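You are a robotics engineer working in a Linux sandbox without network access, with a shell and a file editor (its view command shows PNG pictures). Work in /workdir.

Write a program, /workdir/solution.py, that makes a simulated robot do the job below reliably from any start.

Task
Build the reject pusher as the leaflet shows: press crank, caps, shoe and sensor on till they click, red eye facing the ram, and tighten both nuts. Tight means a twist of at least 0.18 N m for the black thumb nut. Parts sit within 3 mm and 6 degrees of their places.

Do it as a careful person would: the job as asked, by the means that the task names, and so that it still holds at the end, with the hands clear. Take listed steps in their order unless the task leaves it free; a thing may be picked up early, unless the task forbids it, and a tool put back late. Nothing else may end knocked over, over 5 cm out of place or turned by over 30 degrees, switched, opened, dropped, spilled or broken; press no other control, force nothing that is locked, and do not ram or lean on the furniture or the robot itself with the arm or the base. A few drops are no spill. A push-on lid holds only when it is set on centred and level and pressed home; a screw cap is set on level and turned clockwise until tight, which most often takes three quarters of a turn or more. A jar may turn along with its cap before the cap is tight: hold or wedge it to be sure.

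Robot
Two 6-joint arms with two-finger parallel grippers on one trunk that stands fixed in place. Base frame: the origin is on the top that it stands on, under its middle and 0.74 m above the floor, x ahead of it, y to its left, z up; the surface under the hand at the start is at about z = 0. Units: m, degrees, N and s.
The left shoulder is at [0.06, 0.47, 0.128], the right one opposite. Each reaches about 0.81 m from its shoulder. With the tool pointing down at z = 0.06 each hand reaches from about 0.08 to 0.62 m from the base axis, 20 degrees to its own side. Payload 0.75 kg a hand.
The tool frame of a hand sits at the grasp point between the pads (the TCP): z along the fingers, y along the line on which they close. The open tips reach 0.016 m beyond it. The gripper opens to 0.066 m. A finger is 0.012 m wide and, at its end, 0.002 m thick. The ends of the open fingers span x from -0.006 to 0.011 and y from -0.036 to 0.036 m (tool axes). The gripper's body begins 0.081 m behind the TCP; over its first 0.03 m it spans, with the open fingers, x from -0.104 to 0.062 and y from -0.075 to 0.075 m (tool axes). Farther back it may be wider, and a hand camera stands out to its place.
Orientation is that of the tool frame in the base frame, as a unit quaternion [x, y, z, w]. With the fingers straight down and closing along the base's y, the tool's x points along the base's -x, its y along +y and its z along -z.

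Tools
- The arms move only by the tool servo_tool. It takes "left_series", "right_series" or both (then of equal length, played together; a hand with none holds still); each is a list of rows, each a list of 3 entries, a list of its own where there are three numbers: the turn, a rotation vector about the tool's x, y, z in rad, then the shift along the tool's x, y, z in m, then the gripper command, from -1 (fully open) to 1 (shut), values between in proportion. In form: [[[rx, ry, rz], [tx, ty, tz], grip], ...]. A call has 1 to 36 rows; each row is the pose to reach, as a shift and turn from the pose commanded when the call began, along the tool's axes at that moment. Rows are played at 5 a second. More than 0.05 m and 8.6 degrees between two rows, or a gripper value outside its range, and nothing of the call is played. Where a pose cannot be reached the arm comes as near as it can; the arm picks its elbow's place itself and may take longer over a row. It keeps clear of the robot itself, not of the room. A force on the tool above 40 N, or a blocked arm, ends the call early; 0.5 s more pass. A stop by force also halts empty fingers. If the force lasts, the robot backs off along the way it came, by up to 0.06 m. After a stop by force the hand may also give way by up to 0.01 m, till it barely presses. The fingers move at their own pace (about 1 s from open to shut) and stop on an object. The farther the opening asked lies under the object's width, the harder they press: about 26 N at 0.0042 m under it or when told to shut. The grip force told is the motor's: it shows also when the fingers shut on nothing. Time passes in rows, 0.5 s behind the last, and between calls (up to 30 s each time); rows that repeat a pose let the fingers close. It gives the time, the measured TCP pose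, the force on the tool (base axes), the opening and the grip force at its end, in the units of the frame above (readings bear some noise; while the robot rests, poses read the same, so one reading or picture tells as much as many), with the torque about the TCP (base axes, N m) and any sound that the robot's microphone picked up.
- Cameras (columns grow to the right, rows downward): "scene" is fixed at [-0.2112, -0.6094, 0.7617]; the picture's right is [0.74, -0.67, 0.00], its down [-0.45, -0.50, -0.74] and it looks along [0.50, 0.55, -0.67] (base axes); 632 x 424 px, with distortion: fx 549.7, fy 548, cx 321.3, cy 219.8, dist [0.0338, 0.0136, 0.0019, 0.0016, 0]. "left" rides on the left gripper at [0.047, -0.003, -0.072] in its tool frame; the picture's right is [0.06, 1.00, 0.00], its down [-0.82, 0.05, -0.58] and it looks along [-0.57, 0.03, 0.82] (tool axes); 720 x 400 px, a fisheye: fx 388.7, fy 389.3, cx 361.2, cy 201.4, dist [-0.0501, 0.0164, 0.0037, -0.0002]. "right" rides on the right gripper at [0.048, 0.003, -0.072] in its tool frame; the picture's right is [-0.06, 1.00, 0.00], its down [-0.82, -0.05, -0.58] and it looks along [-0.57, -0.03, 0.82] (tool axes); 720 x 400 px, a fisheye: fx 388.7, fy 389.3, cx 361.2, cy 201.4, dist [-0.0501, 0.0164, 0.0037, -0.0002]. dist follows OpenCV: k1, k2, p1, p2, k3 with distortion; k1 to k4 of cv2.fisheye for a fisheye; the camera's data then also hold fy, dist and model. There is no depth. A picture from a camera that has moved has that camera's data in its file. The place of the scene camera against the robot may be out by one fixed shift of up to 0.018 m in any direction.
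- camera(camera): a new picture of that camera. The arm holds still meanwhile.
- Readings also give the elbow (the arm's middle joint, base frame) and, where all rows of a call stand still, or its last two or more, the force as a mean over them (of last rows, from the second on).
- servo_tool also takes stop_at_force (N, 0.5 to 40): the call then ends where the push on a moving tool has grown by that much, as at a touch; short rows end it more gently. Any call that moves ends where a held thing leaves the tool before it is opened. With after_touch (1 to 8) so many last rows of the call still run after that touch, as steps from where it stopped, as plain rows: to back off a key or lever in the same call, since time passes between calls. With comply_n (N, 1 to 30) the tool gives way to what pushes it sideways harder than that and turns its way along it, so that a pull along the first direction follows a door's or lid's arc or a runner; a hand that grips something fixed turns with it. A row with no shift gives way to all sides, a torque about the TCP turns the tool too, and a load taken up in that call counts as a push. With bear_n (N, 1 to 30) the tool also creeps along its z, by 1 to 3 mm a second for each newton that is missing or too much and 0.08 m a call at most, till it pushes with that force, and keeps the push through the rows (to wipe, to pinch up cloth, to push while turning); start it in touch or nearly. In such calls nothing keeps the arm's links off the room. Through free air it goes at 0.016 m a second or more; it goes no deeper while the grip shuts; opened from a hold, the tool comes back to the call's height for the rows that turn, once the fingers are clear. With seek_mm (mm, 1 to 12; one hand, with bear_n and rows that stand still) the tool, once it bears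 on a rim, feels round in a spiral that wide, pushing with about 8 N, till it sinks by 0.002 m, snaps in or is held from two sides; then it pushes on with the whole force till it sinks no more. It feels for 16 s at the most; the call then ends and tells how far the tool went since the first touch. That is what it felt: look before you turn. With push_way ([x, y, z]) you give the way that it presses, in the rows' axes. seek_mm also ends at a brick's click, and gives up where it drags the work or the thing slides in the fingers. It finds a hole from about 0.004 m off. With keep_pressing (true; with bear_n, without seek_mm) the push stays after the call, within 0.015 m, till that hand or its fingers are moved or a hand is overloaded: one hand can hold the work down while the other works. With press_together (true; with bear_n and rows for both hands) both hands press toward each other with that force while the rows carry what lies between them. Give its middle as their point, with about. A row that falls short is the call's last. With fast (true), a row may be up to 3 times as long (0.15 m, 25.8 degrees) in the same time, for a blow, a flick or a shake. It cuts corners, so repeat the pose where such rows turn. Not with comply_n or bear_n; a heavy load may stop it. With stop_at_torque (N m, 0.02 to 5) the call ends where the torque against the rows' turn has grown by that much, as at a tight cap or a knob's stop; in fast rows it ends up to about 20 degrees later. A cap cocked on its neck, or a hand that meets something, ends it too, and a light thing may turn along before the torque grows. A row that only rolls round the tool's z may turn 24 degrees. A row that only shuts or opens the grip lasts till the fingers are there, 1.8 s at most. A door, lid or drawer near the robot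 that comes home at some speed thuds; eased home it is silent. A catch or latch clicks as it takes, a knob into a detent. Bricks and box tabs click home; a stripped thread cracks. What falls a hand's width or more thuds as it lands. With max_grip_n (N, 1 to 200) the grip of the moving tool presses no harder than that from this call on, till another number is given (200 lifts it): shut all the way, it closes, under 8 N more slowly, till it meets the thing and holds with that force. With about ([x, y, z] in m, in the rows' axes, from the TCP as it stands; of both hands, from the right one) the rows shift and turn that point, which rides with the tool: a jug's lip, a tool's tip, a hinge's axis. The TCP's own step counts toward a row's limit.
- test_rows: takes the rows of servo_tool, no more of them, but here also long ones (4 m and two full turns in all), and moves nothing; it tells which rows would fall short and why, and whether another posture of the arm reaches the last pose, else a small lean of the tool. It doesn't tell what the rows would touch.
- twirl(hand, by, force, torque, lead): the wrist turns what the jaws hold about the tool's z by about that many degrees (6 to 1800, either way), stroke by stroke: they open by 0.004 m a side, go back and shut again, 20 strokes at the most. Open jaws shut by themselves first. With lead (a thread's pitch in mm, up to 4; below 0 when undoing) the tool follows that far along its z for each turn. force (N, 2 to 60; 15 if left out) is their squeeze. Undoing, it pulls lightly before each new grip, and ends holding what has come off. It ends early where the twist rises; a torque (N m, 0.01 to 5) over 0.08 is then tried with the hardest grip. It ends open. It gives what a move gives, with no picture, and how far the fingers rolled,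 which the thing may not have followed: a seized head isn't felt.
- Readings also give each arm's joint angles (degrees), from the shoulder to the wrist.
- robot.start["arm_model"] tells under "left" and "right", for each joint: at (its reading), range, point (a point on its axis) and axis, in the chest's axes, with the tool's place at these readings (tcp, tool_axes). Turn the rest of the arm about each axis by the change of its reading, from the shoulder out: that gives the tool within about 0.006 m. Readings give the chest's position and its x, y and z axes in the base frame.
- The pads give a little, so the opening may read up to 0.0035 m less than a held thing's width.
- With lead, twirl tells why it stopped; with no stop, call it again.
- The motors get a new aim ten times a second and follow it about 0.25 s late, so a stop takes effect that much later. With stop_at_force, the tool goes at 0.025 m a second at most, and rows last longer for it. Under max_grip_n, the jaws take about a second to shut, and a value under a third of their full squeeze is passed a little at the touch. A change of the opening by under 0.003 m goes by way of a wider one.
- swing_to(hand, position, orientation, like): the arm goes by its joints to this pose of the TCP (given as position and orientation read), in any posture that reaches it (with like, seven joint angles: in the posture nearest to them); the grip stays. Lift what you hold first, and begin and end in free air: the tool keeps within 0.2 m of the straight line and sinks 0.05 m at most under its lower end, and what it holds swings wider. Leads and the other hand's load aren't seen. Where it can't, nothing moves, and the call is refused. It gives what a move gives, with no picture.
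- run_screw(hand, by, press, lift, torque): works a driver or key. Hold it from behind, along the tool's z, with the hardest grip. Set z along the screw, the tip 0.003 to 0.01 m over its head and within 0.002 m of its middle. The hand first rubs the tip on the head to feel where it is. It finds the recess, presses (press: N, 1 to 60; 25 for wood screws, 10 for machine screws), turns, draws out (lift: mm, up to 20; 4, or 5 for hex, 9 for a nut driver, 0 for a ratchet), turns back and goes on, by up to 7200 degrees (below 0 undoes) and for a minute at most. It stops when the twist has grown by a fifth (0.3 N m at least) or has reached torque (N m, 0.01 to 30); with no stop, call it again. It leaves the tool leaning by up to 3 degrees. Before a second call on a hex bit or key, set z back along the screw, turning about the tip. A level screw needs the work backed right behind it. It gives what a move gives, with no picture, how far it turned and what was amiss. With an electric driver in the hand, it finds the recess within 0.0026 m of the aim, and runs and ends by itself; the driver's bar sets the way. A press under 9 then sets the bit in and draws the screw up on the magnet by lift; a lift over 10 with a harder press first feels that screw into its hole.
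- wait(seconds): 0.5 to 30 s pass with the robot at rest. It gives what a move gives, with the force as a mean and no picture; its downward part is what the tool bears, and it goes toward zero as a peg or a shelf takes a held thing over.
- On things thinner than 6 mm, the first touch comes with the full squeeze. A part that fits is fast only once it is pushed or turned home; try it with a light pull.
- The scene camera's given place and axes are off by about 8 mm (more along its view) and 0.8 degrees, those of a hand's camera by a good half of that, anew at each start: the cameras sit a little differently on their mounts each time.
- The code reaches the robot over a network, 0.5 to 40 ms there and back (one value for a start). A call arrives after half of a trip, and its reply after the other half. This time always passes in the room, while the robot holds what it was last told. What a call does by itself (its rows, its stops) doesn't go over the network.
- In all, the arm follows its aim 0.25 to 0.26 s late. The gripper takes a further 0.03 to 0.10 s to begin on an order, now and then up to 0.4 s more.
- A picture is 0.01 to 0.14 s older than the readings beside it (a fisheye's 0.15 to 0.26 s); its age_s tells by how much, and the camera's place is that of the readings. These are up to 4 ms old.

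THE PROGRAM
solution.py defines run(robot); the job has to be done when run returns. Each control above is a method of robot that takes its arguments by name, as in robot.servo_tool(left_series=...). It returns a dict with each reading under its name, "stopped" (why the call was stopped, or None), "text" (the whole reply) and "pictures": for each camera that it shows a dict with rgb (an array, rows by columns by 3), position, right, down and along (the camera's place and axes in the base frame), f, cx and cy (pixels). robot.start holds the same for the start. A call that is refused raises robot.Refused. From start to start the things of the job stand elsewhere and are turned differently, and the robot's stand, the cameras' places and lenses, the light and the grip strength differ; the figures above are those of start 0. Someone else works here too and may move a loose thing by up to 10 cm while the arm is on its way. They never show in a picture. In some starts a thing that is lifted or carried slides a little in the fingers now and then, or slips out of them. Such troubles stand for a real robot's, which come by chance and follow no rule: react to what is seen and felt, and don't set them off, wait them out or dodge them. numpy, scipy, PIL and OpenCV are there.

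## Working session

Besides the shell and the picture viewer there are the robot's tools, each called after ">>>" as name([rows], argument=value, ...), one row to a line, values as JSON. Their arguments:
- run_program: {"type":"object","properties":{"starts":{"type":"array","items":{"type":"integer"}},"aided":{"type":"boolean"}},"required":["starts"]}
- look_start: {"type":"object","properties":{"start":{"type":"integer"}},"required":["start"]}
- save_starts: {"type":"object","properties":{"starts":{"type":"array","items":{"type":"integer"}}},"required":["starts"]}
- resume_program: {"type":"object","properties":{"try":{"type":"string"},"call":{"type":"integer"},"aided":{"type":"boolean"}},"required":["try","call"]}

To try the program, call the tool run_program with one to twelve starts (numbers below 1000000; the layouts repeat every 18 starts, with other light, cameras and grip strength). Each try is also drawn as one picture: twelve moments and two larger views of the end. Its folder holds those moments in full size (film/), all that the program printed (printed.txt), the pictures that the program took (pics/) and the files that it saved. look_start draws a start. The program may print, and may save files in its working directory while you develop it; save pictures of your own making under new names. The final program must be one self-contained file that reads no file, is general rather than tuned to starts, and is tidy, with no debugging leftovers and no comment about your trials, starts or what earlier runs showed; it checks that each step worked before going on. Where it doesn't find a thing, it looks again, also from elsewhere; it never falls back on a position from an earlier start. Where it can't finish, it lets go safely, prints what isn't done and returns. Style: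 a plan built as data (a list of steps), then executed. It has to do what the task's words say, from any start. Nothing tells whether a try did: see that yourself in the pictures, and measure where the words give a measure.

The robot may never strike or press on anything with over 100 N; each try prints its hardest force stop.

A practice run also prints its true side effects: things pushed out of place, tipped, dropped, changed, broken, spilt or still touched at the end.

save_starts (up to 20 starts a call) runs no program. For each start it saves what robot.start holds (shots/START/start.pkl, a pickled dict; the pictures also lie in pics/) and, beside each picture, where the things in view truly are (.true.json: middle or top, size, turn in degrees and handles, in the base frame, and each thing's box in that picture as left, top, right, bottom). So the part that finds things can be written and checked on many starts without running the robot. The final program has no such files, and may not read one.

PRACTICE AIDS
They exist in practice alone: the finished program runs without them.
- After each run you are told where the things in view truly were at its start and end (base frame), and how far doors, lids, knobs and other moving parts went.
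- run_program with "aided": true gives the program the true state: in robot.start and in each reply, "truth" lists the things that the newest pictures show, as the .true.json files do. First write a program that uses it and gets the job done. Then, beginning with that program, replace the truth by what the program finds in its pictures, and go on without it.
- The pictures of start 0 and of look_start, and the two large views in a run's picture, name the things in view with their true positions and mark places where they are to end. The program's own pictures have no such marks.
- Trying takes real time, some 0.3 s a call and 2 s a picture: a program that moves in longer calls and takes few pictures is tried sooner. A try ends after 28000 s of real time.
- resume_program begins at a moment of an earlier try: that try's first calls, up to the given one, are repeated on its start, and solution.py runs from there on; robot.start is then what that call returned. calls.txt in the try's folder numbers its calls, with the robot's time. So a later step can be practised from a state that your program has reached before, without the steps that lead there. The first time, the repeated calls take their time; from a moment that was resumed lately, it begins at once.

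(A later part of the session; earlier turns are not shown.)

```bash
cd /workdir && cat src/40_view.py src/45_find.py
```

```text
# ---------------------------------------------------------------- pictures

HUES = {'pink': 350, 'green': 88, 'blue': 217, 'purple': 266, 'wood': 38}


def likeness(rgb, paint):
    """How much the colours look like a paint; a step of 1 is a plain border."""
    red, green, blue = rgb[..., 0], rgb[..., 1], rgb[..., 2]
    top = np.maximum(np.maximum(red, green), blue) + 12
    if paint in HUES:
        a, b = (red - (green + blue) / 2) / top, (green - blue) * 0.866 / top
        c, s = float(np.cos(HUES[paint] * DEG)), float(np.sin(HUES[paint] * DEG))
        return np.clip((a * c + b * s - 1.3 * np.abs(b * c - a * s)) * 3, 0, 2)
    if paint == 'yellow':
        return np.clip((np.minimum(red, green) - blue - 0.7 * np.abs(0.9 * red - green)) / top * 4 - 0.8,
                       -0.8, 2)
    if paint == 'grey':
        return 3 * (np.minimum(np.minimum(red, green), blue) + 12) / top
    light = np.log(red + green + blue + 30) * 3
    return light if paint == 'white' else -light


class View:
    """A picture with its lens, the camera's pose, and the pixels that the fingers block."""

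    def __init__(self, picture, place, gains=1.0):
        self.rgb = cv2.GaussianBlur(picture['rgb'], (0, 0), 0.8)
        self.gains = np.float32(gains)
        self.size = np.array(self.rgb.shape[1::-1])
        self.focal = np.array([picture['f'], picture['fy']])
        self.centre = np.array([picture['cx'], picture['cy']])
        self.lens = picture['dist']
        self.place = place
        self.blocked = np.zeros(self.rgb.shape[:2], bool)

    def bend(self, angle):
        k, square = self.lens, angle * angle
        return angle * (1 + square * (k[0] + square * (k[1] + square * (k[2] + square * k[3]))))

    def pixels(self, points):
        """Where points of the camera's frame show."""
        off = np.hypot(points[..., 0], points[..., 1]) + 1e-12
        scale = self.bend(np.minimum(np.arctan2(off, points[..., 2]), 1.6)) / off
        return points[..., :2] * scale[..., None] * self.focal + self.centre

    def rays(self, pixels):
        """The directions of pixels in the camera's frame."""
        flat = (np.asarray(pixels, float) - self.centre) / self.focal
        bent = norm(flat, axis=-1, keepdims=True) + 1e-12
        angles = np.linspace(0, 1.6, 400)
        angle = np.interp(bent, self.bend(angles), angles)
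        return np.concatenate([flat / bent * np.sin(angle), np.cos(angle)], -1)

    def project(self, points):
        return self.pixels(carry(inverse(self.place), points))

    def ground(self, pixels, height):
        """Where the rays of pixels come down to a height."""
        rays = self.rays(pixels) @ self.place[:3, :3].T
        return self.place[:3, 3] + rays * (height - self.place[2, 3]) / np.minimum(rays[..., 2:], -0.02)

    def block(self, solids):
        """Leaves out the pixels that these solids cover."""
        coarse = np.dstack(np.meshgrid(*[np.arange(1.5, size, 4) for size in self.size]))
        ends = carry(self.place, self.rays(coarse.reshape(-1, 2)))
        covered = np.zeros(len(ends), bool)
        for shape, at in solids:
            covered |= shape.hides(carry(inverse(at), self.place[:3, 3]), carry(inverse(at), ends))
        covered = cv2.resize(covered.reshape(coarse.shape[:2]).astype(np.float32), self.size)
        self.blocked |= cv2.dilate(covered, np.ones((7, 7))) > 0.4

    def shows(self, pixels, margin=3):
        inside = np.all((pixels >= margin) & (pixels < self.size - 1 - margin), -1)
        at = np.clip(np.rint(pixels).astype(int), 0, self.size - 1)
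        return inside & ~self.blocked[at[..., 1], at[..., 0]]

    def colours(self, pixels):
        return sample(self.rgb, pixels) * self.gains


@lru_cache(maxsize=8)
def slopes(view, paint):
    """The way in which the likeness to a paint rises at each pixel; plain borders all count alike."""
    like = cv2.GaussianBlur(likeness(view.rgb * view.gains, paint), (0, 0), 1.0)
    slope = np.dstack(np.gradient(like)[::-1])
    slope *= ~view.blocked[..., None] / (norm(slope, axis=2, keepdims=True) + 0.12)
    return np.pad(cv2.GaussianBlur(slope, (0, 0), 1.2)[1:-1, 1:-1], ((1, 1), (1, 1), (0, 0)))


def sample(image, pixels):
    if not len(pixels):
        return np.zeros(pixels.shape[:2] + image.shape[2:], np.float32)
    return cv2.remap(image, pixels.astype(np.float32), None, cv2.INTER_LINEAR,
                     borderMode=cv2.BORDER_REPLICATE)


# ---------------------------------------------------------------- fitting models to pictures

class Trace:
    """The edge points of a shape at a pose that one view should show."""

    def __init__(self, shape, at, view, others=()):
        self.view, self.lens_from_world = view, inverse(view.place)
        seen_as = self.lens_from_world @ at
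        eye = inverse(seen_as)[:3, 3]
        toward = unit(eye - shape.points)
        first, second = np.sum(toward * shape.first, 1), np.sum(toward * shape.second, 1)
        outline = (first > 0) != (second > 0)
        crease = ~shape.rounded & (np.minimum(first, second) > 0.12)
        chosen = np.flatnonzero((outline | crease) & (shape.paints != 'mirror'))
        chosen = chosen[~shape.hides(eye, shape.points[chosen])]
        self.whole = len(chosen)
        chosen = chosen[view.shows(view.pixels(carry(seen_as, shape.points[chosen])))]
        for other, other_at in others:
            into = inverse(other_at) @ at
            chosen = chosen[~other.hides(carry(into, eye), carry(into, shape.points[chosen]))]
        self.chosen, self.paints = chosen, shape.paints[chosen]
        self.outline, self.rims = outline[chosen], shape.rims[chosen]
        self.glancing = (~shape.rounded & (np.maximum(first, second) < 0.33))[chosen]  # such faces lose their colour
        corner = shape.first[chosen] + shape.second[chosen]
        grazed = unit(np.cross(toward[chosen], shape.ways[chosen]))
        grazed = np.where(self.outline[:, None], grazed * np.sign(np.sum(grazed * corner, 1))[:, None], unit(corner))
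        self.points = shape.points[chosen] + shape.bevels[chosen, None] * (grazed - corner)
        self.pixels = view.pixels(carry(seen_as, self.points))

        def image_of(ways):
            return view.pixels(carry(seen_as, self.points + 0.1 * MM * ways[chosen])) - self.pixels

        self.along = unit(image_of(shape.ways))
        self.out = self.along[:, ::-1] * [1, -1]
        inward = self.outline & (np.sum(self.out * image_of(shape.first + shape.second), 1) < 0)
        self.out[inward] *= -1

    def search(self, reach):
        """Finds up to four borders across each point: their offsets and their strengths."""
        steps = np.arange(-reach - 3, reach + 4)
        line = self.pixels[:, None] + steps[:, None] * self.out[:, None]
        colours = sum(self.view.colours(line + side * self.along[:, None]) for side in (-1.5, 0, 1.5)) / 3
        slope = norm(colours[:, 2:] - colours[:, :-2], axis=2)
        before, here, after = slope[:, 1:-3], slope[:, 2:-2], slope[:, 3:-1]
        strength = here ** 2 / (here ** 2 + (7 + 0.04 * colours[:, 3:-3].mean(2)) ** 2)
        for paint in set(self.paints) - {'steel'}:
            rows = self.paints == paint
            like = likeness(colours[rows], paint)
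            inner, outer = (like[:, :-6] + like[:, 1:-5]) / 2, (like[:, 6:] + like[:, 5:-1]) / 2
            if paint in HUES or paint == 'yellow':
                border = np.maximum(ramp(inner - outer, 0.05, 0.4) * ramp(inner, 0.1, 0.4),
                                    0.5 * self.glancing[rows, None])
                fold = ramp(np.minimum(inner, outer), 0.15, 0.5)
            else:
                border = np.maximum(ramp(inner - outer, 0, 0.3), 0.25)
                fold = ramp(np.abs(inner - outer), 4, 1.5)
            darker = ramp((colours[rows, 1:-5] - colours[rows, 5:-1]).sum(2), 0, 20)
            strength[rows] *= np.where(self.rims[rows, None], darker,
                                       np.where(self.outline[rows, None], border, 0.7 * fold))
        strength *= (here >= before) & (here > after)
        exact = steps[3:-3] + np.clip((before - after) / np.minimum(2 * (before + after - 2 * here), -1e-6), -.5, .5)
        best = np.argsort(-strength, 1)[:, :4]
        self.offsets = np.take_along_axis(exact, best, 1)
        self.strengths = np.take_along_axis(strength, best, 1)
        return self

    def compare(self, at, swell, width):
        """For another pose, with the outline swollen by so many pixels: each point's miss, weight and Jacobian."""
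        seen_as = self.lens_from_world @ at
        probes = carry(seen_as, self.points[:, None] + np.vstack([np.zeros(3), np.eye(3) * 1e-5]))
        across = np.sum((self.view.pixels(probes) - self.pixels[:, None]) * self.out[:, None], 2)
        pull = (across[:, 1:] - across[:, :1]) / 1e-5
        misses = self.offsets - across[:, :1] - swell * self.outline[:, None]
        weights = self.strengths / (1 + (misses / width) ** 2) ** 2
        rows, best = np.arange(len(pull)), weights.argmax(1)
        return misses[rows, best], weights[rows, best], np.c_[np.cross(self.points, pull), pull]


@dataclass
class Fit:
    at: np.ndarray
    score: float = 0.0      # how well the edges in view were met, 0 to 1
    share: float = 0.0      # the share of the edges that was in view
    count: int = 0
    firmness: np.ndarray = field(default_factory=lambda: np.zeros((6, 6)))


def leeway(angle, length, at=pose()):
    """The firmness of a belief in a pose that may be out by these degrees and mm.

    Each is one value, or three along the outer frame's axes.
    """
    axes = block_diag(at[:3, :3], at[:3, :3])
    return axes.T / np.r_[np.ones(3) * angle * DEG, np.ones(3) * length * MM] ** 2 @ axes


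def fit(shape, start, views, firmness, reach=8, others=(), belief=None):
    """The pose near start at which the shape's edges meet those of the views best.

    All views but the last may be shifted a little, as the arm's readings are not exact,
    and an outline that blur has swollen all round is not taken for a nearer one.
    """
    at, belief = start, start if belief is None else belief
    nudges, swell = np.zeros((len(views), 3)), 0.0
    holds = np.repeat([1 / (0.4 * MM) ** 2] * (len(views) - 1) + [1 / (0.001 * MM) ** 2], 3)
    for span in [reach] + [r for r in (12, 6) if r < reach * 0.8] + [3]:
        traces = [Trace(shape, at @ shift(nudge), view, others).search(span) for view, nudge in zip(views, nudges)]
        count = sum(len(trace.points) for trace in traces)
        if count < 8:
            return Fit(start)
        for width in np.geomspace(span * 0.7, max(1.2, span * 0.2), 4):
            miss, weight, rate = zip(*[t.compare(at @ shift(n), swell, width) for t, n in zip(traces, nudges)])
            miss, weight = np.concatenate(miss), np.concatenate(weight)
            rate = np.c_[np.vstack(rate), block_diag(*[rows[:, 3:] for rows in rate]),
                         np.concatenate([trace.outline for trace in traces])]
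            pulled = rate.T * weight / max(1, width * 0.6) ** 2
            step = np.linalg.solve(
                pulled @ rate + block_diag(firmness, np.diag(holds), 2),
                pulled @ miss + np.r_[firmness @ untwist(inverse(at) @ belief), -holds * nudges.ravel(), -2 * swell])
            at, nudges, swell = at @ twist(step[:6]), nudges + step[6:-1].reshape(-1, 3), swell + step[-1]
    worth = np.concatenate([np.where(trace.outline | trace.rims, 1, 0.4) for trace in traces])
    return Fit(at, float(np.minimum(weight, worth).sum() / worth.sum()),
               count / sum(trace.whole for trace in traces), count, (pulled @ rate)[:6, :6])


def slide(shape, guess, view, span, others=()):
    """Slides the outline of a guessed pose over the picture. Gives how well it sits at best, and where."""
    trace = Trace(shape, guess, view, others)
    usable = np.flatnonzero(trace.outline & (trace.paints != 'steel'))
    usable = usable[::len(usable) // 120 + 1]
    if len(usable) < 6:
        return 0.0, guess
    steps = np.arange(-span, span + 1, 2 if span < 20 else 3)
    moves = np.dstack(np.meshgrid(steps, steps)).reshape(-1, 2)
    total = np.zeros(len(moves))
    for paint in set(trace.paints[usable]):
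        rows = usable[trace.paints[usable] == paint]
        met = sample(slopes(view, paint), trace.pixels[rows] + moves[:, None])
        total += np.sum(np.maximum(-np.einsum('mpk,pk->mp', met, trace.out[rows]), 0) ** 2, 1)
    middle, eye = trace.pixels[usable].mean(0), view.place[:3, 3]
    rays = view.rays([middle, middle + moves[total.argmax()]]) @ view.place[:3, :3].T
    distance = np.median(norm(carry(guess, trace.points) - eye, axis=1))
    return (total.max() / (len(usable) + 20),
            shift((rays[1] - rays[0]) * distance / 2) @ turned(guess, swing(*rays) / 2, eye))


def hunt(shape, guesses, view, span, firmness, others=(), belief=None):
    """The best fit that begins within span pixels of one of the guessed poses."""
    found = sorted((slide(shape, guess, view, span, others) for guess in guesses), key=lambda item: -item[0])
    return max((fit(shape, at, [view], firmness, 8, others, belief) for _, at in found[:3]),
               key=lambda result: result.score)


def refit(shape, at, view, firmness, span, others=(), if_moved=None, guesses=()):
    """Mends a trusted pose, unless the picture shows plainly that the thing has moved."""
    near = fit(shape, at, [view], firmness, 8, others)
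    moved = hunt(shape, [at, *guesses], view, span, firmness if if_moved is None else if_moved, others, at)
    return moved if moved.score > near.score + 0.05 + 4 / (moved.count + 1) else near


def marked(shape, at, views):
    """How surely the shape's marks show where this pose puts them, 0 to 1; a half if none is in view."""
    total, weight = 0.15, 0.3
    for view, mark in product(views, shape.marks):
        face = shift(mark.centre) @ turn(swing(Z, mark.normal))
        facing = unit(view.place[:3, 3] - carry(at, face[:3, 3] * MM)) @ at[:3, :3] @ mark.normal
        circles = carry(face, [ring(circle(0, 0, radius, 12), 0) for radius in mark.radii]) + [[0 * Z], [mark.beside]]
        pixels = view.project(carry(at, circles * MM))
        if facing > 0.3 and view.shows(pixels).all():
            inner, outer = np.log(np.median(view.colours(pixels), 1) + 10)
            total, weight = total + facing * ramp(norm(inner - outer), 0.2, 0.5), weight + facing
    return total / weight


# ---------------------------------------------------------------- finding things on the table

TABLE = np.array([[-0.07, -0.56], [0.62, 0.58]])


def spots(shape, views, count, slop=3 * MM, area=TABLE, floor=4 * MM):
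    """The upright poses at which the views together show the shape's upper outline best."""
    prism = shape.prisms[0]
    cell = max(2.5 * MM, slop / 3)
    grid = np.dstack(np.meshgrid(*[np.arange(*span, cell) for span in area.T], indexing='ij'))
    grid = np.dstack([grid, np.full(grid.shape[:2], floor + min(prism.high - 2, 18) * MM)]).astype(np.float32)
    ways = circle(0, 0, 1, 12).astype(np.float32)
    met, seen = np.zeros((*grid.shape[:2], len(ways)), np.float32), np.full(grid.shape[:2], 0.5, np.float32)
    spread = cv2.getStructuringElement(cv2.MORPH_ELLIPSE, (2 * round(slop / cell) + 1,) * 2)
    for view in views:
        pixels = view.project(grid)
        shown = view.shows(pixels) * ramp(norm(grid - view.place[:3, 3], axis=2), 0.7, 0.45).astype(np.float32)
        slope = np.dstack(np.gradient(likeness(view.colours(pixels), prism.paint)))
        slope /= norm(slope, axis=2, keepdims=True) + 0.1
        met += cv2.dilate(np.maximum(-slope @ ways.T - 0.15, 0) * shown[..., None], spread)
        seen += shown
    met = cv2.GaussianBlur(met / seen[..., None], (0, 0), slop / cell / 2)
    met = np.tanh((met - 0.5 * met.mean(2, keepdims=True)) / 0.2)
    rim = np.flatnonzero((shape.owners == 0) & (np.abs(shape.ways[:, 2]) < 0.5) & ~shape.rims)
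    rim = rim[::len(rim) // 48 + 1]
    pad = int(shape.radius / cell) + 2
    rows, columns = seen.shape
    met = np.pad(met.transpose(2, 0, 1), ((0, 0), (pad, pad), (pad, pad)))
    best, yaws, found = np.full(seen.shape, -np.inf), np.zeros(seen.shape), []
    for yaw in np.linspace(0, 2 * np.pi, int(np.clip(shape.radius / MM * 1.2, 16, 90)), endpoint=False):
        cells = np.rint(carry(turn(Z * yaw), shape.points[rim])[:, :2] / cell).astype(int) + pad
        facings = (carry(turn(Z * yaw), shape.first[rim])[:, :2] @ ways.T).argmax(1)
        score = sum(met[way, row:row + rows, column:column + columns] for (row, column), way in zip(cells, facings))
        best, yaws = np.maximum(best, score), np.where(score > best, yaw, yaws)
    for _ in range(count):
        peak = np.unravel_index(best.argmax(), best.shape)
        found.append(shift([*grid[peak][:2], floor]) @ turn(Z * yaws[peak]))
        best[norm(grid - grid[peak], axis=2) < shape.radius + 4 * MM] = -np.inf
    return found


def on_table(at):
    return shift(at[:3, 3] * [1, 1, 0]) @ turn(Z * heading(at[:3, 0]))


def share_shown(shape, at, view):
    return view.shows(view.project(carry(at, shape.points[::10]))).mean()


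def sight_base(shape, at, view):
    """The base in a view whose own place may be out by some centimetres."""
    guesses = [shift(Z * height * MM) @ turned(at, Z * angle * DEG)
               for angle, height in product(range(-10, 11, 5), (-12, 0, 12))]
    return hunt(shape, guesses, view, 60, leeway(5, 20))


def find_base(shape, views):
    best = Fit(None, 0.35)
    for spot, angle in product(spots(BASE, views, 3, 15 * MM), (0, np.pi)):
        at = turned(spot, Z * angle)
        views = sorted(views, key=lambda view: norm(view.place[:3, 3] - at[:3, 3]) - share_shown(BASE, at, view))
        for view in views[:3]:
            found = sight_base(shape, at, view)
            if found.share > 0.5 and found.score > best.score:
                best = found
    if best.at is None:
        raise Lost('the base was not found')
    return on_table(best.at)


def crossings(first, second, pixels, other_pixels):
    """Where the rays of matched pixels of two views meet, for those that do."""
    a, b = first.rays(pixels) @ first.place[:3, :3].T, second.rays(other_pixels) @ second.place[:3, :3].T
    apart, across = second.place[:3, 3] - first.place[:3, 3], np.cross(a, b)
    depth = np.sum(np.cross(apart, b) * across, 1) / (np.sum(across ** 2, 1) + 1e-12)
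    meet = (np.abs(unit(across) @ apart) < 2 * MM) & (norm(across, axis=1) > 0.12)
    return (first.place[:3, 3] + a * depth[:, None])[meet]


def find_leaflet(views):
    """The leaning leaflet as a solid, from points of its print that several views share."""
    sift, features, points = cv2.SIFT_create(contrastThreshold=0.015, sigma=1.2), [], [np.zeros((0, 3))]
    for view in views:
        if view.place[0, 2] > 0:
            keys, looks = sift.detectAndCompute(view.rgb, (~view.blocked).astype(np.uint8))
            if len(keys) > 10:
                features.append((view, np.array([key.pt for key in keys]), looks))
    for (first, pixels, looks), (second, other_pixels, other_looks) in combinations(features, 2):
        pairs = np.array([(a.queryIdx, a.trainIdx) for a, b in cv2.BFMatcher().knnMatch(looks, other_looks, k=2)
                          if a.distance < 0.75 * b.distance], int).reshape(-1, 2)
        points.append(crossings(first, second, pixels[pairs[:, 0]], other_pixels[pairs[:, 1]]))
    points = np.vstack(points)
    points = points[(points[:, 2] > 0.02) & (points[:, 0] > 0.3) & (norm(points, axis=1) < 0.8)]
    high = points[:, 2] > 0.07
    if high.sum() < 20:
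        raise Lost('the leaflet was not found')
    faces = []
    for yaw in np.arange(-45, 46) * DEG:
        ahead, aside, height = carry(turn(-Z * yaw), points).T
        foot = ahead - height * np.tan(27 * DEG)
        middle = np.median(foot[high])
        faces.append((aside[np.abs(foot - middle) < 4 * MM], middle, yaw))
    aside, ahead, yaw = max(faces, key=lambda face: len(face[0]))
    right, left = np.sort(aside)[[1, -2]]
    unseen = max(0.4 - (left - right), 0)
    return leaflet(436 + unseen / MM), turn(Z * yaw) @ shift([ahead, (left + right) / 2, 0])


def triangulate(shape, guess, views, span, others):
    """Shifts a guessed pose to where its outline sits best in all views. Gives how well, and the pose."""
    middle = carry(guess, shape.middle)
    scores, poses = zip(*[slide(shape, guess, view, span, others) for view in views])
    moves = np.array([carry(at, shape.middle) - middle for at in poses])
    rays = unit(middle + moves - [view.place[:3, 3] for view in views])
    across = np.eye(3) - rays[:, :, None] * rays[:, None]
    move = np.linalg.solve(np.einsum('v,vij->ij', scores, across) + 0.002 * np.eye(3),
                           np.einsum('v,vij,vj->i', scores, across, moves))
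    misses = norm(np.einsum('vij,vj->vi', across, moves - move), axis=1)
    return np.mean(scores / (1 + (misses / (6 * MM)) ** 2)), shift(move) @ guess


def level(at, about):
    """The pose with its most upright axis set truly upright."""
    axis = at[:3, np.abs(at[2, :3]).argmax()]
    return turned(at, swing(axis * np.sign(axis[2]), Z), about)


def identify(shape, foot, views, span, others=(), yaw=0.0, rests=None):
    """How the shape lies near a point, as the three nearest views of that point show it."""
    views = [view for view in views if view.shows(view.project(foot + ring(circle(0, 0, 0.004, 4), 0.006))).all()]
    views = sorted(views, key=lambda view: -norm(view.place[:3, 3] - foot))[-3:]
    others = [(other, at) for other, at in others if other.gap(carry(inverse(at), [foot])) < shape.radius + 0.07]
    if not views:
        return Fit(shift(foot))

    def rated(result):
        upright = ramp(result.at[2, 2], 0.8, 0.95)
        sunk = ramp(carry(result.at, shape.points)[:, 2].min(), -6 * MM, -14 * MM)
        core = carry(result.at, 0.6 * shape.points[::20] + 0.4 * shape.middle)
        inside = ramp(sum(np.mean(other.gap(carry(inverse(at), core)) < 0) for other, at in others), 0.05, 0.4)
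        result.score *= ((0.7 + 0.6 * marked(shape, result.at, views)) * (0.9 + 0.1 * upright)
                         * (1 - 0.5 * max(sunk, inside)))
        return result

    found = []
    for up in rests or shape.rests:
        tries = [triangulate(shape, shape.laid(up, yaw + angle, foot), views, span, others)
                 for angle in np.arange(0, 360, 15 if shape.radius < 0.045 else 10) * DEG]
        found += sorted((rated(Fit(at, score)) for score, at in tries), key=lambda result: -result.score)[:3]
    found = sorted(found, key=lambda result: -result.score)[:8]
    best = max((rated(fit(shape, guess.at, views, leeway(8, 8), 8, others)) for guess in found),
               key=lambda result: result.score)
    flat = level(best.at, carry(best.at, shape.middle))
    flat = rated(fit(shape, flat, views, leeway([0.02, 0.02, 8], 8, flat), 6, others))
    return flat if flat.score > best.score - 0.02 else best
```

```bash
cd /workdir && cat src/70_bench.py; cat devlib.py mk.sh sum.sh lg.sh mv.py rec.py
```

```text
# ---------------------------------------------------------------- knowing the bench

# Where the left hand looks round from (x, y), and its headings there; the right one mirrors it.
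LOOKOUTS = {(0.34, 0.39): (-60, 15), (0.28, 0.20): (100, 60, 15, -30, -85, -140, -175, -210), (0.18, 0.15): (-195, -50)}


@dataclass(eq=False)
class Loose:
    """Where a loose part was last seen."""
    shape: Shape
    at: np.ndarray


class Bench:
    """The arms, and what they have seen of the things on the table."""

    def __init__(self, robot):
        self.arms = [Arm(robot, 'left'), Arm(robot, 'right')]
        self.stand = [(MAST, pose())] + [(ARM_FOOT, shift(arm.shoulder * [1, 1, 0])) for arm in self.arms]
        self.leaflet, self.boards, self.base = [], [], None
        self.loose, self.mistaken = [], []
        self.mounted = ()     # the names of the parts that sit in their places
        self.threaded = None  # the nut that is on its stud but not yet tight
        self.stale = True     # whether the table has to be looked over
        self.surveys = 0

    def assembly(self, but=None):
        if self.base is None:
            return []
        parts = [part for part in (*map(PARTS.get, self.mounted), self.threaded) if part not in (None, but)]
        return [(BASE, self.base), (MOTOR, self.base)] + [(part.shape, self.base @ part.seat) for part in parts]

    def things(self, but=None):
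        return self.assembly(but) + [(item.shape, item.at) for item in self.loose if item is not but]

    def room(self, but=None, graze=0.0):
        return Room(self.stand + self.leaflet + self.boards + self.things(but), graze)

    def nearest_arm(self, point):
        return min(self.arms, key=lambda arm: norm(point - arm.shoulder))

    def park(self, arm):
        if norm(arm.tool[:3, 3] - arm.home[:3, 3]) > 0.06:
            arm.follow(way_through(arm, self.room(), arm.home))

    def go(self, arm, goal):
        """Takes a hand to a pose, with the other one out of its way."""
        self.park(self.arms[arm is self.arms[0]])
        arm.follow(way_through(arm, self.room(), goal))

    def shoot(self, arm, tool):
        """A picture from a pose, with its arm and that arm's joint readings."""
        self.go(arm, tool)
        view = arm.look()
        view.block(arm.carried)
        return arm, arm.joints, view

    def look_round(self):
        """Pictures of the whole table, from other places than the time before."""
        height, aside = ((0.25, 0), (0.22, -20), (0.27, 15))[self.surveys % 3]
        self.surveys += 1
        return [self.shoot(arm, shift([x, y * arm.sign, height]) @ turn(Z * (yaw + aside) * arm.sign * DEG) @ DOWN)
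                for arm in self.arms for (x, y), yaws in LOOKOUTS.items() for yaw in yaws]

    def look_at(self, arm, point, distance, count):
        return [self.shoot(arm, tool) for tool in viewpoints(arm, self.room(), point, distance, count)]

    def calibrate(self, shots):
        """Finds the joint offsets and the base's pose with which all pictures of the base agree."""
        sights = []
        for arm, joints, view in shots:
            if share_shown(BASE, self.base, view) > 0.45 and (found := sight_base(BASE, self.base, view)).score > 0.42:
                spread = np.linalg.inv(found.firmness / 9 + leeway(9, 50)) + np.linalg.inv(leeway(0.15, 0.5))
                weights = np.linalg.cholesky(np.linalg.inv(spread)).T
                sights.append((arm, joints, arm.mount @ inverse(view.place) @ found.at, weights))
        if any(sum(sight[0] is arm for sight in sights) < 2 for arm in self.arms):
            raise Setback('the base was seen too seldom')

        def unpack(values):
            return dict(zip(self.arms, values[3:].reshape(2, 6))), self.base @ twist([0, 0, *values[:3], 0])

        def misses(values):
            offsets, base = unpack(values)
            return np.concatenate([values[3:] / (3 * DEG)] + [
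                weights @ untwist(inverse(base) @ arm.forward(joints + offsets[arm]) @ seen)
                for arm, joints, seen, weights in sights])

        start = np.r_[0, 0, 0, self.arms[0].offsets, self.arms[1].offsets]
        offsets, self.base = unpack(least_squares(misses, start, loss='soft_l1', x_scale=0.03, ftol=1e-5).x)
        for arm, joints, view in shots:
            arm.offsets = offsets[arm]
            view.place = arm.forward(joints + arm.offsets) @ arm.mount

    def search(self, shape, views, count):
        """The likeliest poses of so many things of a shape: on the table, or else on the base."""
        over_base = self.base[:2, 3] + [[-0.16], [0.16]]
        found, chosen = [], []
        for area, floor in ((TABLE, 0.004), (over_base, 0.02), (over_base, 0.05)):
            for rests, spot in product(([Z], shape.rests), spots(shape, views, count + 3, area=area, floor=floor)):
                result = identify(shape, spot[:3, 3], views, 12, self.things(), heading(spot[:3, 0]), rests)
                middle = carry(result.at, shape.middle)
                result.score *= 0.6 ** sum(item.shape is shape and norm(carry(item.at, shape.middle) - middle) < 0.02
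                                           for item in self.mistaken)
                found.append((result.score, middle, result.at))
                chosen = []
                for score, middle, at in sorted(found, key=lambda item: -item[0]):
                    if score > 0.25 and all(norm(middle - other) > 1.3 * shape.radius for _, other, _ in chosen):
                        chosen.append((score, middle, at))
                weakest = chosen[count - 1][0] if len(chosen) >= count else 0
                if weakest > 0.62:
                    break
            if weakest > 0.5:
                break
        return [at for _, _, at in chosen[:count]]

    def take_stock(self, views):
        """Finds the boards and the parts that still lie loose."""
        for view in views:
            view.block(self.stand + self.leaflet + self.assembly()[2:])
        self.loose = []
        self.boards = [(BOARD, on_table(at)) for at in self.search(BOARD, views, 2)]
        wanted = Counter(part.shape for part in PARTS.values())
        wanted -= Counter(shape for shape, _ in self.assembly() + self.arms[0].carried + self.arms[1].carried)
        for shape, count in wanted.items():
            self.loose += [Loose(shape, at) for at in self.search(shape, views, count)]

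    def survey(self, calibrate=False):
        shots = self.look_round()
        self.base = find_base(built(self.mounted), [view for *_, view in shots])
        if calibrate:
            self.calibrate(shots)
        self.leaflet = [find_leaflet([view for *_, view in shots])]
        for arm in self.arms[::-1]:
            shots += self.look_at(arm, carry(self.base, 0.035 * Z), 0.2, 4)
        if calibrate:
            self.calibrate(shots)
        self.take_stock([view for *_, view in shots])
        self.stale = False

    def inspect(self, item):
        """Looks at a loose part from near by, to learn just how it and its neighbours lie."""
        shape = item.shape
        middle = carry(item.at, shape.middle)
        foot = np.r_[middle[:2], max(carry(item.at, shape.points)[:, 2].min(), 0)]
        arm = self.nearest_arm(middle)
        views = [view for *_, view in self.look_at(arm, middle, 0.135 + 0.6 * shape.radius, 3)]
        near = [(other, at) for other, at in self.things(item) if norm(at[:3, 3] - middle) < other.radius + 0.12]
        found = identify(shape, foot, views, 30, near, heading(item.at[:3, 0]))
        if found.score < 0.4:
            self.mistaken.append(item)
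            raise Lost('it is not where it was seen')
        item.at = found.at
        for other in self.loose:
            if other is not item and norm(other.at[:3, 3] - middle) < other.shape.radius + 0.08:
                found = fit(other.shape, other.at, views, leeway(1, 3), 16, [(shape, item.at)])
                if found.score > 0.5 and found.share > 0.3:
                    other.at = found.at

    def sight_load(self, arm):
        """Takes a picture, and mends the pose of what the hand holds."""
        view = arm.look()
        for shape, at in arm.carried:
            slid = leeway([0.5, 2.5, 0.5], [1.2, 0.5, 1.2], arm.load[1])
            tipped = [arm.tool @ turned(arm.load[1], Y * angle * DEG, PAD) for angle in (-8, -4, 4, 8)]
            found = refit(shape, at, view, leeway(0.25, 0.5), 24, if_moved=slid, guesses=tipped)
            if found.score < 0.2:
                raise Setback('it cannot be made out in the hand')
            arm.load = shape, inverse(arm.tool) @ found.at
        return view

    def mend_base(self, view, in_the_way):
        found = refit(built(self.mounted), self.base, view, leeway(0.3, 3), 45, in_the_way + [(MOTOR, self.base)])
        if found.score < 0.36:
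            raise Lost('the base is not where it was seen')
        self.base = found.at

    def sight(self, arm):
        """Takes a picture, and mends the poses of the load and the base."""
        view = self.sight_load(arm)
        self.mend_base(view, arm.carried)

    def measure(self, arm, part):
        """Looks from two sides at a part on or just over its seat. Gives its fit in the base's frame."""
        point = carry(self.base @ part.seat, part.shape.middle)
        views = [view for *_, view in self.look_at(arm, point, 0.14 + 0.6 * part.shape.radius, 2)]
        for view in views:
            self.mend_base(view, [(part.shape, self.base @ part.seat)])
            view.place = inverse(self.base) @ view.place
        guesses = [shift(Z * height) @ part.seat @ turn(Z * yaw * DEG)
                   for height in np.arange(0, part.entry, 4 * MM) for yaw in {0, 180} - set(part.twins[1:])]
        return max((fit(part.shape, at, views, leeway(1, 3), 12, [(built(self.mounted), pose())]) for at in guesses),
                   key=lambda found: found.score * (1 + marked(part.shape, found.at, views)))




# ---- dev helpers
import pickle, time, sys, traceback
cv2.setNumThreads(1); import resource
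LOG=open('log.txt','w'); REC=[]; DEV={'calls':0,'t':0,'truth':{}}
np.set_printoptions(precision=1,suppress=True,linewidth=220)
def say(*a,**k): LOG.write(f"[{DEV['calls']}|{DEV['t']:.0f}s|p{len(REC)-1}] "+' '.join(map(str,a))+'\n'); LOG.flush()
def print(*a): say('PRINT',*a)
def extra(r): return [l[:150] for l in r['text'].split('\n') if l and not l.startswith(('left_','right_','chest','time_s','hardest press','stops so far')) and 'joints allow' not in l]
def six(T): return untwist(T)*np.r_[[1/DEG]*3,[1000]*3]
MOT=[]
def save(): pickle.dump(REC,open('log.pkl','wb')); pickle.dump(MOT,open('mot.pkl','wb'))
def sname(sh): return next((k for k,v in globals().items() if v is sh),'BASE' if sh.paint=='plate' else '?')
def hook(owner,name,after=None,before=None):
    f=getattr(owner,name) if owner else globals()[name]
    def g(*a,**k):
        def safe(h,*a,**k):
            try: h and h(*a,**k)
            except Exception: say('HOOK',traceback.format_exc()[-200:])
        safe(before,*a,**k)
        r=f(*a,**k)
        safe(after,r,*a,**k)
        return r
    g.__name__=name
    setattr(owner,name,g) if owner else globals().__setitem__(name,g)
class Spy:
    def __init__(s,r): s.r=r; s.start=r.start; s.Refused=r.Refused
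    def __getattr__(s,n):
        def f(**k):
            DEV['calls']+=1; r=getattr(s.r,n)(**k); DEV['t']=r.get('time_s') or DEV['t']
            if n=='camera': DEV['pic']=(DEV['calls'],k['camera'],{a:b for a,b in r['pictures'][k['camera']].items() if a!='rgb'},r.get('truth'))
            elif extra(r): say('  ~',*set(extra(r)))
            return r
        return f
def _look(v,a):
    c,side,pic,truth=DEV['pic']; v.idx=len(REC)
    tag=[f.name for f in traceback.extract_stack() if f.name in('look_round','survey','inspect','pick_up','set_down','put_on','confirm','centre_ram','screw_down')]
    REC.append(dict(call=c,side=side,pic=pic,truth=truth,gains=a.gains,place=v.place,tool=a.tool,gap=a.gap,joints=a.joints,tag=tag[-1] if tag else '',fits=[]))
hook(Arm,'look',_look)
def _pre(a,path,free=True): DEV['aim']=(np.array(path[-1])-a.offsets,free,len(path))
hook(Arm,'follow',None,_pre)
def _play0(a,commands,**k): DEV['before']=(a.joints,a.command,DEV['t'])
def _play(r,a,commands,**k):
    MOT.append(dict(call=DEV['calls'],side=a.side,q0=DEV['before'][0],c0=DEV['before'][1],dt=DEV['t']-DEV['before'][2],cmds=np.array(commands),q=a.joints,aim=DEV.pop('aim',None),slack=a.slack.copy(),sag=a.sag.copy(),F=a.reading('wrist_force'),T=a.reading('torque'),load=a.load and sname(a.load[0]),who=[f.name for f in traceback.extract_stack() if f.name!='g'][-5:-1]))
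hook(Arm,'play',_play,_play0)
def solids(o): return [(sname(s),at) for s,at in o]
def _meas(f,b,a,part):
    for r in REC[-2:]: r['fits'].append((sname(part.shape),r['fits'][0][1]@f.at,f.score,None,[]))
    say('  SEAT',part.name,f'score {f.score:.2f} n{f.count}',six(inverse(part.seat)@f.at),'clicked',a.clicked)
hook(Bench,'measure',_meas)
def _refit(f,shape,at,view,firm,span,others=(),**k):
    REC[view.idx]['fits'].append((sname(shape),f.at,f.score,at,solids(others))); say('    refit',sname(shape),f'{f.score:.2f} n{f.count}',six(inverse(at)@f.at))
hook(None,'refit',_refit)
def _ident(f,shape,foot,views,span,others=(),yaw=0,rests=None):
    if sys._getframe(3).f_code.co_name=='search': return
    for v in views: REC[v.idx]['fits'].append((sname(shape),f.at,f.score,None,solids(others)))
    if views: REC[views[-1].idx]['ident']=(sname(shape),foot,[v.idx for v in views],solids(others),yaw)
    say('  identify',sname(shape),f'{f.score:.2f} marks {marked(shape,f.at,views):.2f} tilt {between(f.at[:3,2],Z)/DEG:.0f} yaw {heading(f.at[:3,0])/DEG:.0f}',carry(f.at,shape.middle)*1000,f'foot {carry(f.at,shape.points)[:,2].min()*1000:.1f}',len(views))
hook(None,'identify',_ident)
def _cal(r,b,shots):
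    for a,j,v in shots: REC[v.idx]['place']=v.place; REC[v.idx]['tool']=v.place@inverse(a.mount)
    say('cal',*[a.offsets/DEG for a in b.arms],six(b.base)[2:5])
hook(Bench,'calibrate',_cal)
hook(Bench,'take_stock',lambda r,b,v: say('stock',*[f'{sname(i.shape)}{(carry(i.at,i.shape.middle)*1000).round().astype(int)}' for i in b.loose],len(b.boards),'boards; base',six(b.base)[2:5]))
hook(None,'pick_up',lambda r,b,i,m: say('  held',six(m.arm.load[1]@m.grip.at),'gap',m.arm.gap,m.arm.reading('gripper_force')),
     lambda b,i,m: say(' pick',m.arm.side,f'w{m.grip.width*1000:.0f} open{m.opening*1000:.0f} lean{m.grip.lean/DEG:.0f} cost{m.grip.cost:.1f}','q',m.arm.solve(i.at@m.grip.at)/DEG,'->','seat' if m.seat is not None else m.target[:3,3]*1000,m.arm.solve(m.target@m.grip.at)/DEG))
hook(Arm,'lower',lambda r,a,g: say('  lowered; left',(a.tool[:3,3]-g[:3,3])*1000,'F',a.reading('wrist_force')),lambda a,g: say('  lower from',(a.tool[:3,3]-g[:3,3])*1000))
hook(Arm,'push',lambda r,a,F: F and say('  push',F,f'z {a.tool[2,3]*1000:.1f}',a.reading('wrist_force')))
hook(Arm,'roll',lambda r,a,by,**k: a.grip>.9 and say('    roll',f'{by/DEG:.0f} to {a.joints[5]/DEG:.0f}',a.tool[:3,3]*1000,a.reading('wrist_force'),a.reading('torque')[2],a.gap))
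hook(Arm,'settle',lambda r,a,g,w,*k: r or say('    UNSETTLED',six(inverse(g)@a.tool)))
def _state(robot,bench,action,name):
    say('STEP',name,f'cpu {time.process_time():.0f} rss {resource.getrusage(0).ru_maxrss>>10}',time.strftime('%H:%M:%S')); save()
    st=dict(arms=[{k:v for k,v in a.__dict__.items() if k not in('robot','reply','load')} for a in bench.arms],base=bench.base,mounted=bench.mounted,boards=[at for s,at in bench.boards],
            leaflet=[(s.most[1]*2000,at) for s,at in bench.leaflet],loose=[(sname(i.shape),i.at) for i in bench.loose],name=name,replies=[{k:v for k,v in a.reply.items() if k not in('pictures','truth')} for a in bench.arms])
    pickle.dump(st,open(f"state_{DEV['calls']}.pkl",'wb'))
hook(None,'attempt',None,_state)
hook(None,'free_hands',None,lambda b:(say('free_hands'),save()))
RESUME=None
def _init(r,b,robot):
    if RESUME:
        st=pickle.loads(bytes.fromhex(RESUME))
        for a,d,rep in zip(b.arms,st['arms'],st['replies']): a.__dict__.update(d); a.reply=rep
        b.stale=False; b.base,b.mounted,b.boards=st['base'],tuple(st['mounted']),[(BOARD,at) for at in st['boards']]
        b.leaflet=[(leaflet(w),at) for w,at in st['leaflet']]; b.loose=[Loose(globals()[n],at) for n,at in st['loose']]
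        del PLAN[:[s[1] for s in PLAN].index(st['name'])]
hook(Bench,'__init__',_init)
_run=run
def run(robot):
    try: _run(Spy(robot))
    except Exception: say('CRASH',traceback.format_exc()[-900:])
    say('END',f'cpu {time.process_time():.0f}'); save()
#!/bin/bash
# mk.sh [state.pkl] : dev build
cd /workdir; cat src/*.py devlib.py > solution.py
[ -n "$1" ] && python -c "print('RESUME=%r'%open('$1','rb').read().hex())" >> solution.py
[ -n "$EXTRA" ] && echo "$EXTRA" >> solution.py
python -m py_compile solution.py && date
#!/bin/bash
# sum.sh 023 : one short line per step
for d in /workdir/runs/$1*; do echo; echo -n "== ${d##*/}:"; grep -E "STEP|PRINT|UNSETTLED|CRASH|HOOK|END|lowered|pick " $d/log.txt | sed -E 's/; the commanded pose is now the measured one//' | awk -F'[][|]' '
/STEP/{split($5,a," "); printf " |%s@%s", a[2], $2; next} /lowered/{printf "."; next} / pick /{split($5,a," "); printf " %s", toupper(substr(a[2],1,1)); next} /UNSETTLED/{printf "u"; next} /END/{printf " END %s", $3; next} {printf "\n      !![%s %s]%s ", $2, $4, substr($5,1,120)}'; done; echo
#!/bin/bash
# lg.sh run from to [grep -v pattern]
awk -F'[][|]' -v a=$2 -v b=$3 '$2>=a && $2<=b' /workdir/runs/$1/log.txt | grep -vE "${4:-@@@}" | sed -E 's/ +/ /g; s/\|[0-9]+s//; s/\[ /[/g; s/; the commanded pose is now the measured one//' | cut -c1-170
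import sys; sys.path.insert(0,'/workdir')
from dev import *
M=pickle.load(open('/workdir/runs/%s/mot.pkl'%sys.argv[1],'rb'))
A={s:Arm(Fake(pickle.load(open('/workdir/shots/0/start.pkl','rb'))),s) for s in('left','right')}
for m in M:
    if int(sys.argv[2])<=m['call']<=int(sys.argv[3]):
        a=A[m['side']]; P=lambda q:a.forward(q)[:3,3]*1000
        print(m['call'],m['who'][-3:],'from',P(m['q0']),'aim',None if not m['aim'] else P(m['aim'][0])-P(m['q0']),'got',P(m['q'])-P(m['q0']),'cmd-q',((m['cmds'][-1]-m['q'])/DEG*10).round().astype(int),m['F'],m['T'][2])
from dev import *
import os
class Run(list):
    def __init__(s,name):
        s.dir=glob.glob(f'/workdir/runs/{name}')[0]; list.__init__(s,pickle.load(open(s.dir+'/log.pkl','rb')))
        s.files=sorted([f for f in glob.glob(s.dir+'/pics/*.png') if not os.path.basename(f).startswith('000')],key=lambda f:int(os.path.basename(f).split('_')[0]))
    def view(s,i):
        r=s[i]; f=s.files[len(s.files)-len(s)+i]
        v=View({**r['pic'],'rgb':cv2.imread(f)[:,:,::-1]},r['place'],r['gains']); v.block(hand(r['tool'],r['gap'])[:2]); return v
def solids(L): return [(globals()[n],at) for n,at in L]
def tile(v,items,centre,half,out=300,text='',gain=1.1,others=()):
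    c=np.clip(v.project(centre),half,v.size-half) if centre is not None else v.size/2
    im=draw(v,items,out/2/half,(c[0]-half,c[1]-half,c[0]+half,c[1]+half),gain,others)[::-1,::-1].copy()
    cv2.putText(im,text,(2,12),0,.45,(0,0,255),1); return im
def show(R,idx,half=100,cols=4,out=300,fits=True):
    ims=[]
    for i in idx:
        r=R[i]; F=[(globals()[f[0]],f[1]) for f in r['fits']]; small=min(F,key=lambda f:f[0].radius) if F else None
        ims.append(tile(R.view(i),F if fits else [],carry(small[1],small[0].middle) if F else None,half,out,f"{i} {r['tag']} "+' '.join(f'{f[2]:.2f}' for f in r['fits'])))
    return ims
if __name__=='__main__':
    R=Run(sys.argv[1])
    if len(sys.argv)==2: print([(i,r['tag']) for i,r in enumerate(R)])
    else:
        a=[eval(a) for a in sys.argv[3:]]; mont(show(R,eval(sys.argv[2]),*a),a[1] if len(a)>1 else 4,'/workdir/v/a.png')
```

```bash
cd /workdir && ./sum.sh 023; ./lg.sh 023_start5 400 420; python mv.py 023_start5 400 420
```

```text
== 023_start1: |survey@0 |sensor@70 L. |crank@106 L. |ram@137 L. |bridge@192 R. |first@237 R. |second@347 R. R. R... |link@550 L. |crank@601 R. |ram@640 R. |shoe@681 R
      !![695 p162] PRINT shoe: the right arm fell short  R
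      !![716 p167] PRINT shoe: the right arm fell short  R
      !![735 p172] PRINT shoe: the right arm fell short  R
      !![755 p177] PRINT shoe: the right arm fell short 
      !![761 p177] PRINT Not done: shoe  END 1392s
== 023_start12: |survey@0 |sensor@70 L. |crank@101
      !![108 p44] PRINT crank: no hand can get at it  L. |ram@219 L. |bridge@275
      !![281 p101] PRINT bridge: it is not where it was seen 
      !![353 p133] PRINT bridge: it was not found 
      !![432 p168] PRINT bridge: it is not where it was seen 
      !![510 p203] PRINT bridge: it is not where it was seen 
      !![516 p203] PRINT Not done: bridge, first nut, second nut, link, crank cap, ram cap, shoe  END 1166s
== 023_start15: |survey@0 |sensor@71 L. |crank@107 L. |ram@143 R. R. |bridge@223 R.. |first@273 R
      !![282 p84] PRINT first nut: it has moved 
      !![295 p87] PRINT first nut: it is not where it was seen  R. R...
      !![455 p138] PRINT first nut: stopped in row 2 (right hand): the held thing left the tool  |second@690 R.
      !![728 p157] PRINT second nut: the base is not where it was seen  |link@1004 L. |crank@1053 R. |ram@1096 R. |shoe@1134 R. END 1955s
== 023_start3: |survey@0 |sensor@70 L. |crank@106 L. |ram@144 L
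      !![161 p58] PRINT ram: stopped in row 7 (left hand): the held thing left the tool  L. |bridge@289 R..
      !![339 p114] PRINT bridge: it does not sit right  R. |first@381
      !![387 p127] PRINT first nut: it is not where it was seen 
      !![466 p162] PRINT first nut: it is not where it was seen 
      !![545 p197] PRINT first nut: it is not where it was seen 
      !![623 p232] PRINT first nut: it is not where it was seen 
      !![628 p232] PRINT Not done: first nut, second nut, link, crank cap, ram cap, shoe  END 1381s
== 023_start4: |survey@0 |sensor@71 L. |crank@107 L. |ram@146 L
      !![154 p55] PRINT ram: it has moved 
      !![166 p58] PRINT ram: it is not where it was seen  L. |bridge@297 R. |first@339 R... |second@480 R. |link@612 L. |crank@669 R. |ram@708 R. |shoe@752 R.. END 1451s
== 023_start5: |survey@0 |sensor@70 L. |crank@114 L. |ram@151 L. |bridge@216 R. |first@259 R. |second@377 R.
      !![416 p100] PRINT second nut: the base is not where it was seen  |link@702 L. |crank@765 R. L. |ram@832 R. |shoe@874 R.. END 1552s
== 023_start6: |survey@0 |sensor@70 L. L. L. |crank@157 L. |ram@202 L. |bridge@253 R. |first@295 R.
      !![331 p97] PRINT first nut: the base is not where it was seen  |second@617 R. |link@725 L. |crank@776 R
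      !![785 p170] PRINT crank cap: it has moved 
      !![797 p173] PRINT crank cap: it is not where it was seen  R. |ram@913 R. |shoe@954 R. END 1770s
== 023_start9: |survey@0 |sensor@70 L. |crank@110 L. |ram@145 L. |bridge@194 R. |first@234 R. L.... |second@400 R. L...
      !![504 p123] PRINT second nut: the base is not where it was seen  |link@688 L. |crank@736 Ru
      !![758 p177] PRINT crank cap: the fingers did not get round it  R. R. |ram@832 R. |shoe@869 R. END 1646s
[400|p98] refit NUT 0.74 n114 [-0. 0.1 -0. 0.1 -0. 0.1]
[400|p98] refit BASE 0.66 n734 [-0.1 -0.1 -0.1 -0.1 0.3 0.2]
[403|p98] lower from [0.6 -0.4 12.4]
[406|p98] lowered; left [-0.8 -0.6 7.3] F [4.4, 10.0, 16.6]
[409|p99] refit BASE 0.72 n187 [0.1 0.3 0.3 -0.1 -0.5 -0.5]
[412|p99] push 3 z 79.8 [-4.4, -10.9, 4.4]
[413|p99] roll 320 to 159 [257.8 -32.7 78.7] [0.9, 3.7, 9.4] 0.07 0.0231
[416|p100] refit BASE 0.05 n203 [-0.3 0.1 0.1 -0.5 0.1 3.9]
[416|p100] PRINT second nut: the base is not where it was seen
[416|p100] free_hands
401 ['glide', 'follow', 'safe'] from [262.1 -38.9  90.8] aim [ 0.39  0.67 -0.92] got [ 0.   0.3 -1.7] cmd-q [ 0 -2 -9 -1  2  1] [-5.4, -13.0, -1.5] -0.01
402 ['glide', 'follow', 'safe'] from [262.1 -38.6  89.1] aim [0.39 0.37 0.78] got [ 1.  -0.1  1.1] cmd-q [ -2 -18  -8   1   0  -3] [-3.7, -7.4, -6.8] -0.01
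403 ['glide', 'follow', 'safe'] from [263.1 -38.7  90.2] aim [-0.61  0.47 -0.32] got [-0.2  0.1 -1.1] cmd-q [  0 -10  -2   2   2   2] [4.2, 6.4, 3.3] 0.03
404 ['glide', 'follow', 'safe'] from [262.9 -38.6  89.1] aim [-0.56  0.4  -3.  ] got [-1.2 -0.2 -4.3] cmd-q [ 1 -2 -2 -2  2  3] [-1.5, -1.4, 4.2] -0.01
405 ['glide', 'follow', 'safe'] from [261.7 -38.8  84.8] aim [ 0.62  0.61 -2.97] got [-0.2 -0.  -0.7] cmd-q [ 1  0  2 -3 -4  3] [1.7, 4.3, 14.3] -0.03
406 ['glide', 'follow', 'safe'] from [261.5 -38.8  84.1] aim [ 0.82  0.61 -2.97] got [ 0.  -0.  -0.1] cmd-q [ 1  1  2 -3 -5  3] [4.4, 10.0, 16.6] -0.05
407 ['screw_down', 'set_fingers', 'safe'] from [261.5 -38.8  84. ] aim None got [ 0.  -0.1  0.1] cmd-q [ 1  1  2 -3 -5  3] [-1.8, -4.9, -1.2] -0.01
410 ['glide', 'follow', 'safe'] from [262.5 -39.7  78. ] aim [-0.48  0.67  3.4 ] got [-0.4  0.2  2.6] cmd-q [ -2 -28   1   2  -1  -2] [7.7, 20.0, -0.5] -0.05
411 ['screw_down', 'set_fingers', 'safe'] from [262.1 -39.5  80.6] aim None got [-0.7  0.5 -0.5] cmd-q [ -2 -27   0  -2   1   0] [7.5, 16.7, -0.2] -0.07
412 ['screw_down', 'push', 'safe'] from [261.4 -39.   80.1] aim None got [-0.2 -0.2  0.1] cmd-q [-1  1  3  0 -2  0] [-4.4, -10.9, 4.4] -0.01
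414 ['screw_down', 'set_fingers', 'safe'] from [261.4 -38.9  79.1] aim None got [-0.  -0.1  0.1] cmd-q [-1  1  2  1  1  5] [-1.5, -3.3, -1.9] -0.03
417 ['glide', 'follow', 'safe'] from [274.5 -49.1  73.3] aim [ 0.29  0.41 29.98] got [ 0.9  0.4 30.9] cmd-q [  0 -26  -7   1   1   0] [1.1, -1.1, -7.7] 0.0
419 ['park', 'follow', 'safe'] from [275.4 -48.7 104.2] aim [  62.28 -348.79  145.72] got [  60.2 -348.9  145.5] cmd-q [ -3 -14  -4   1   3   4] [11.5, 4.8, 3.2] 0.06
```

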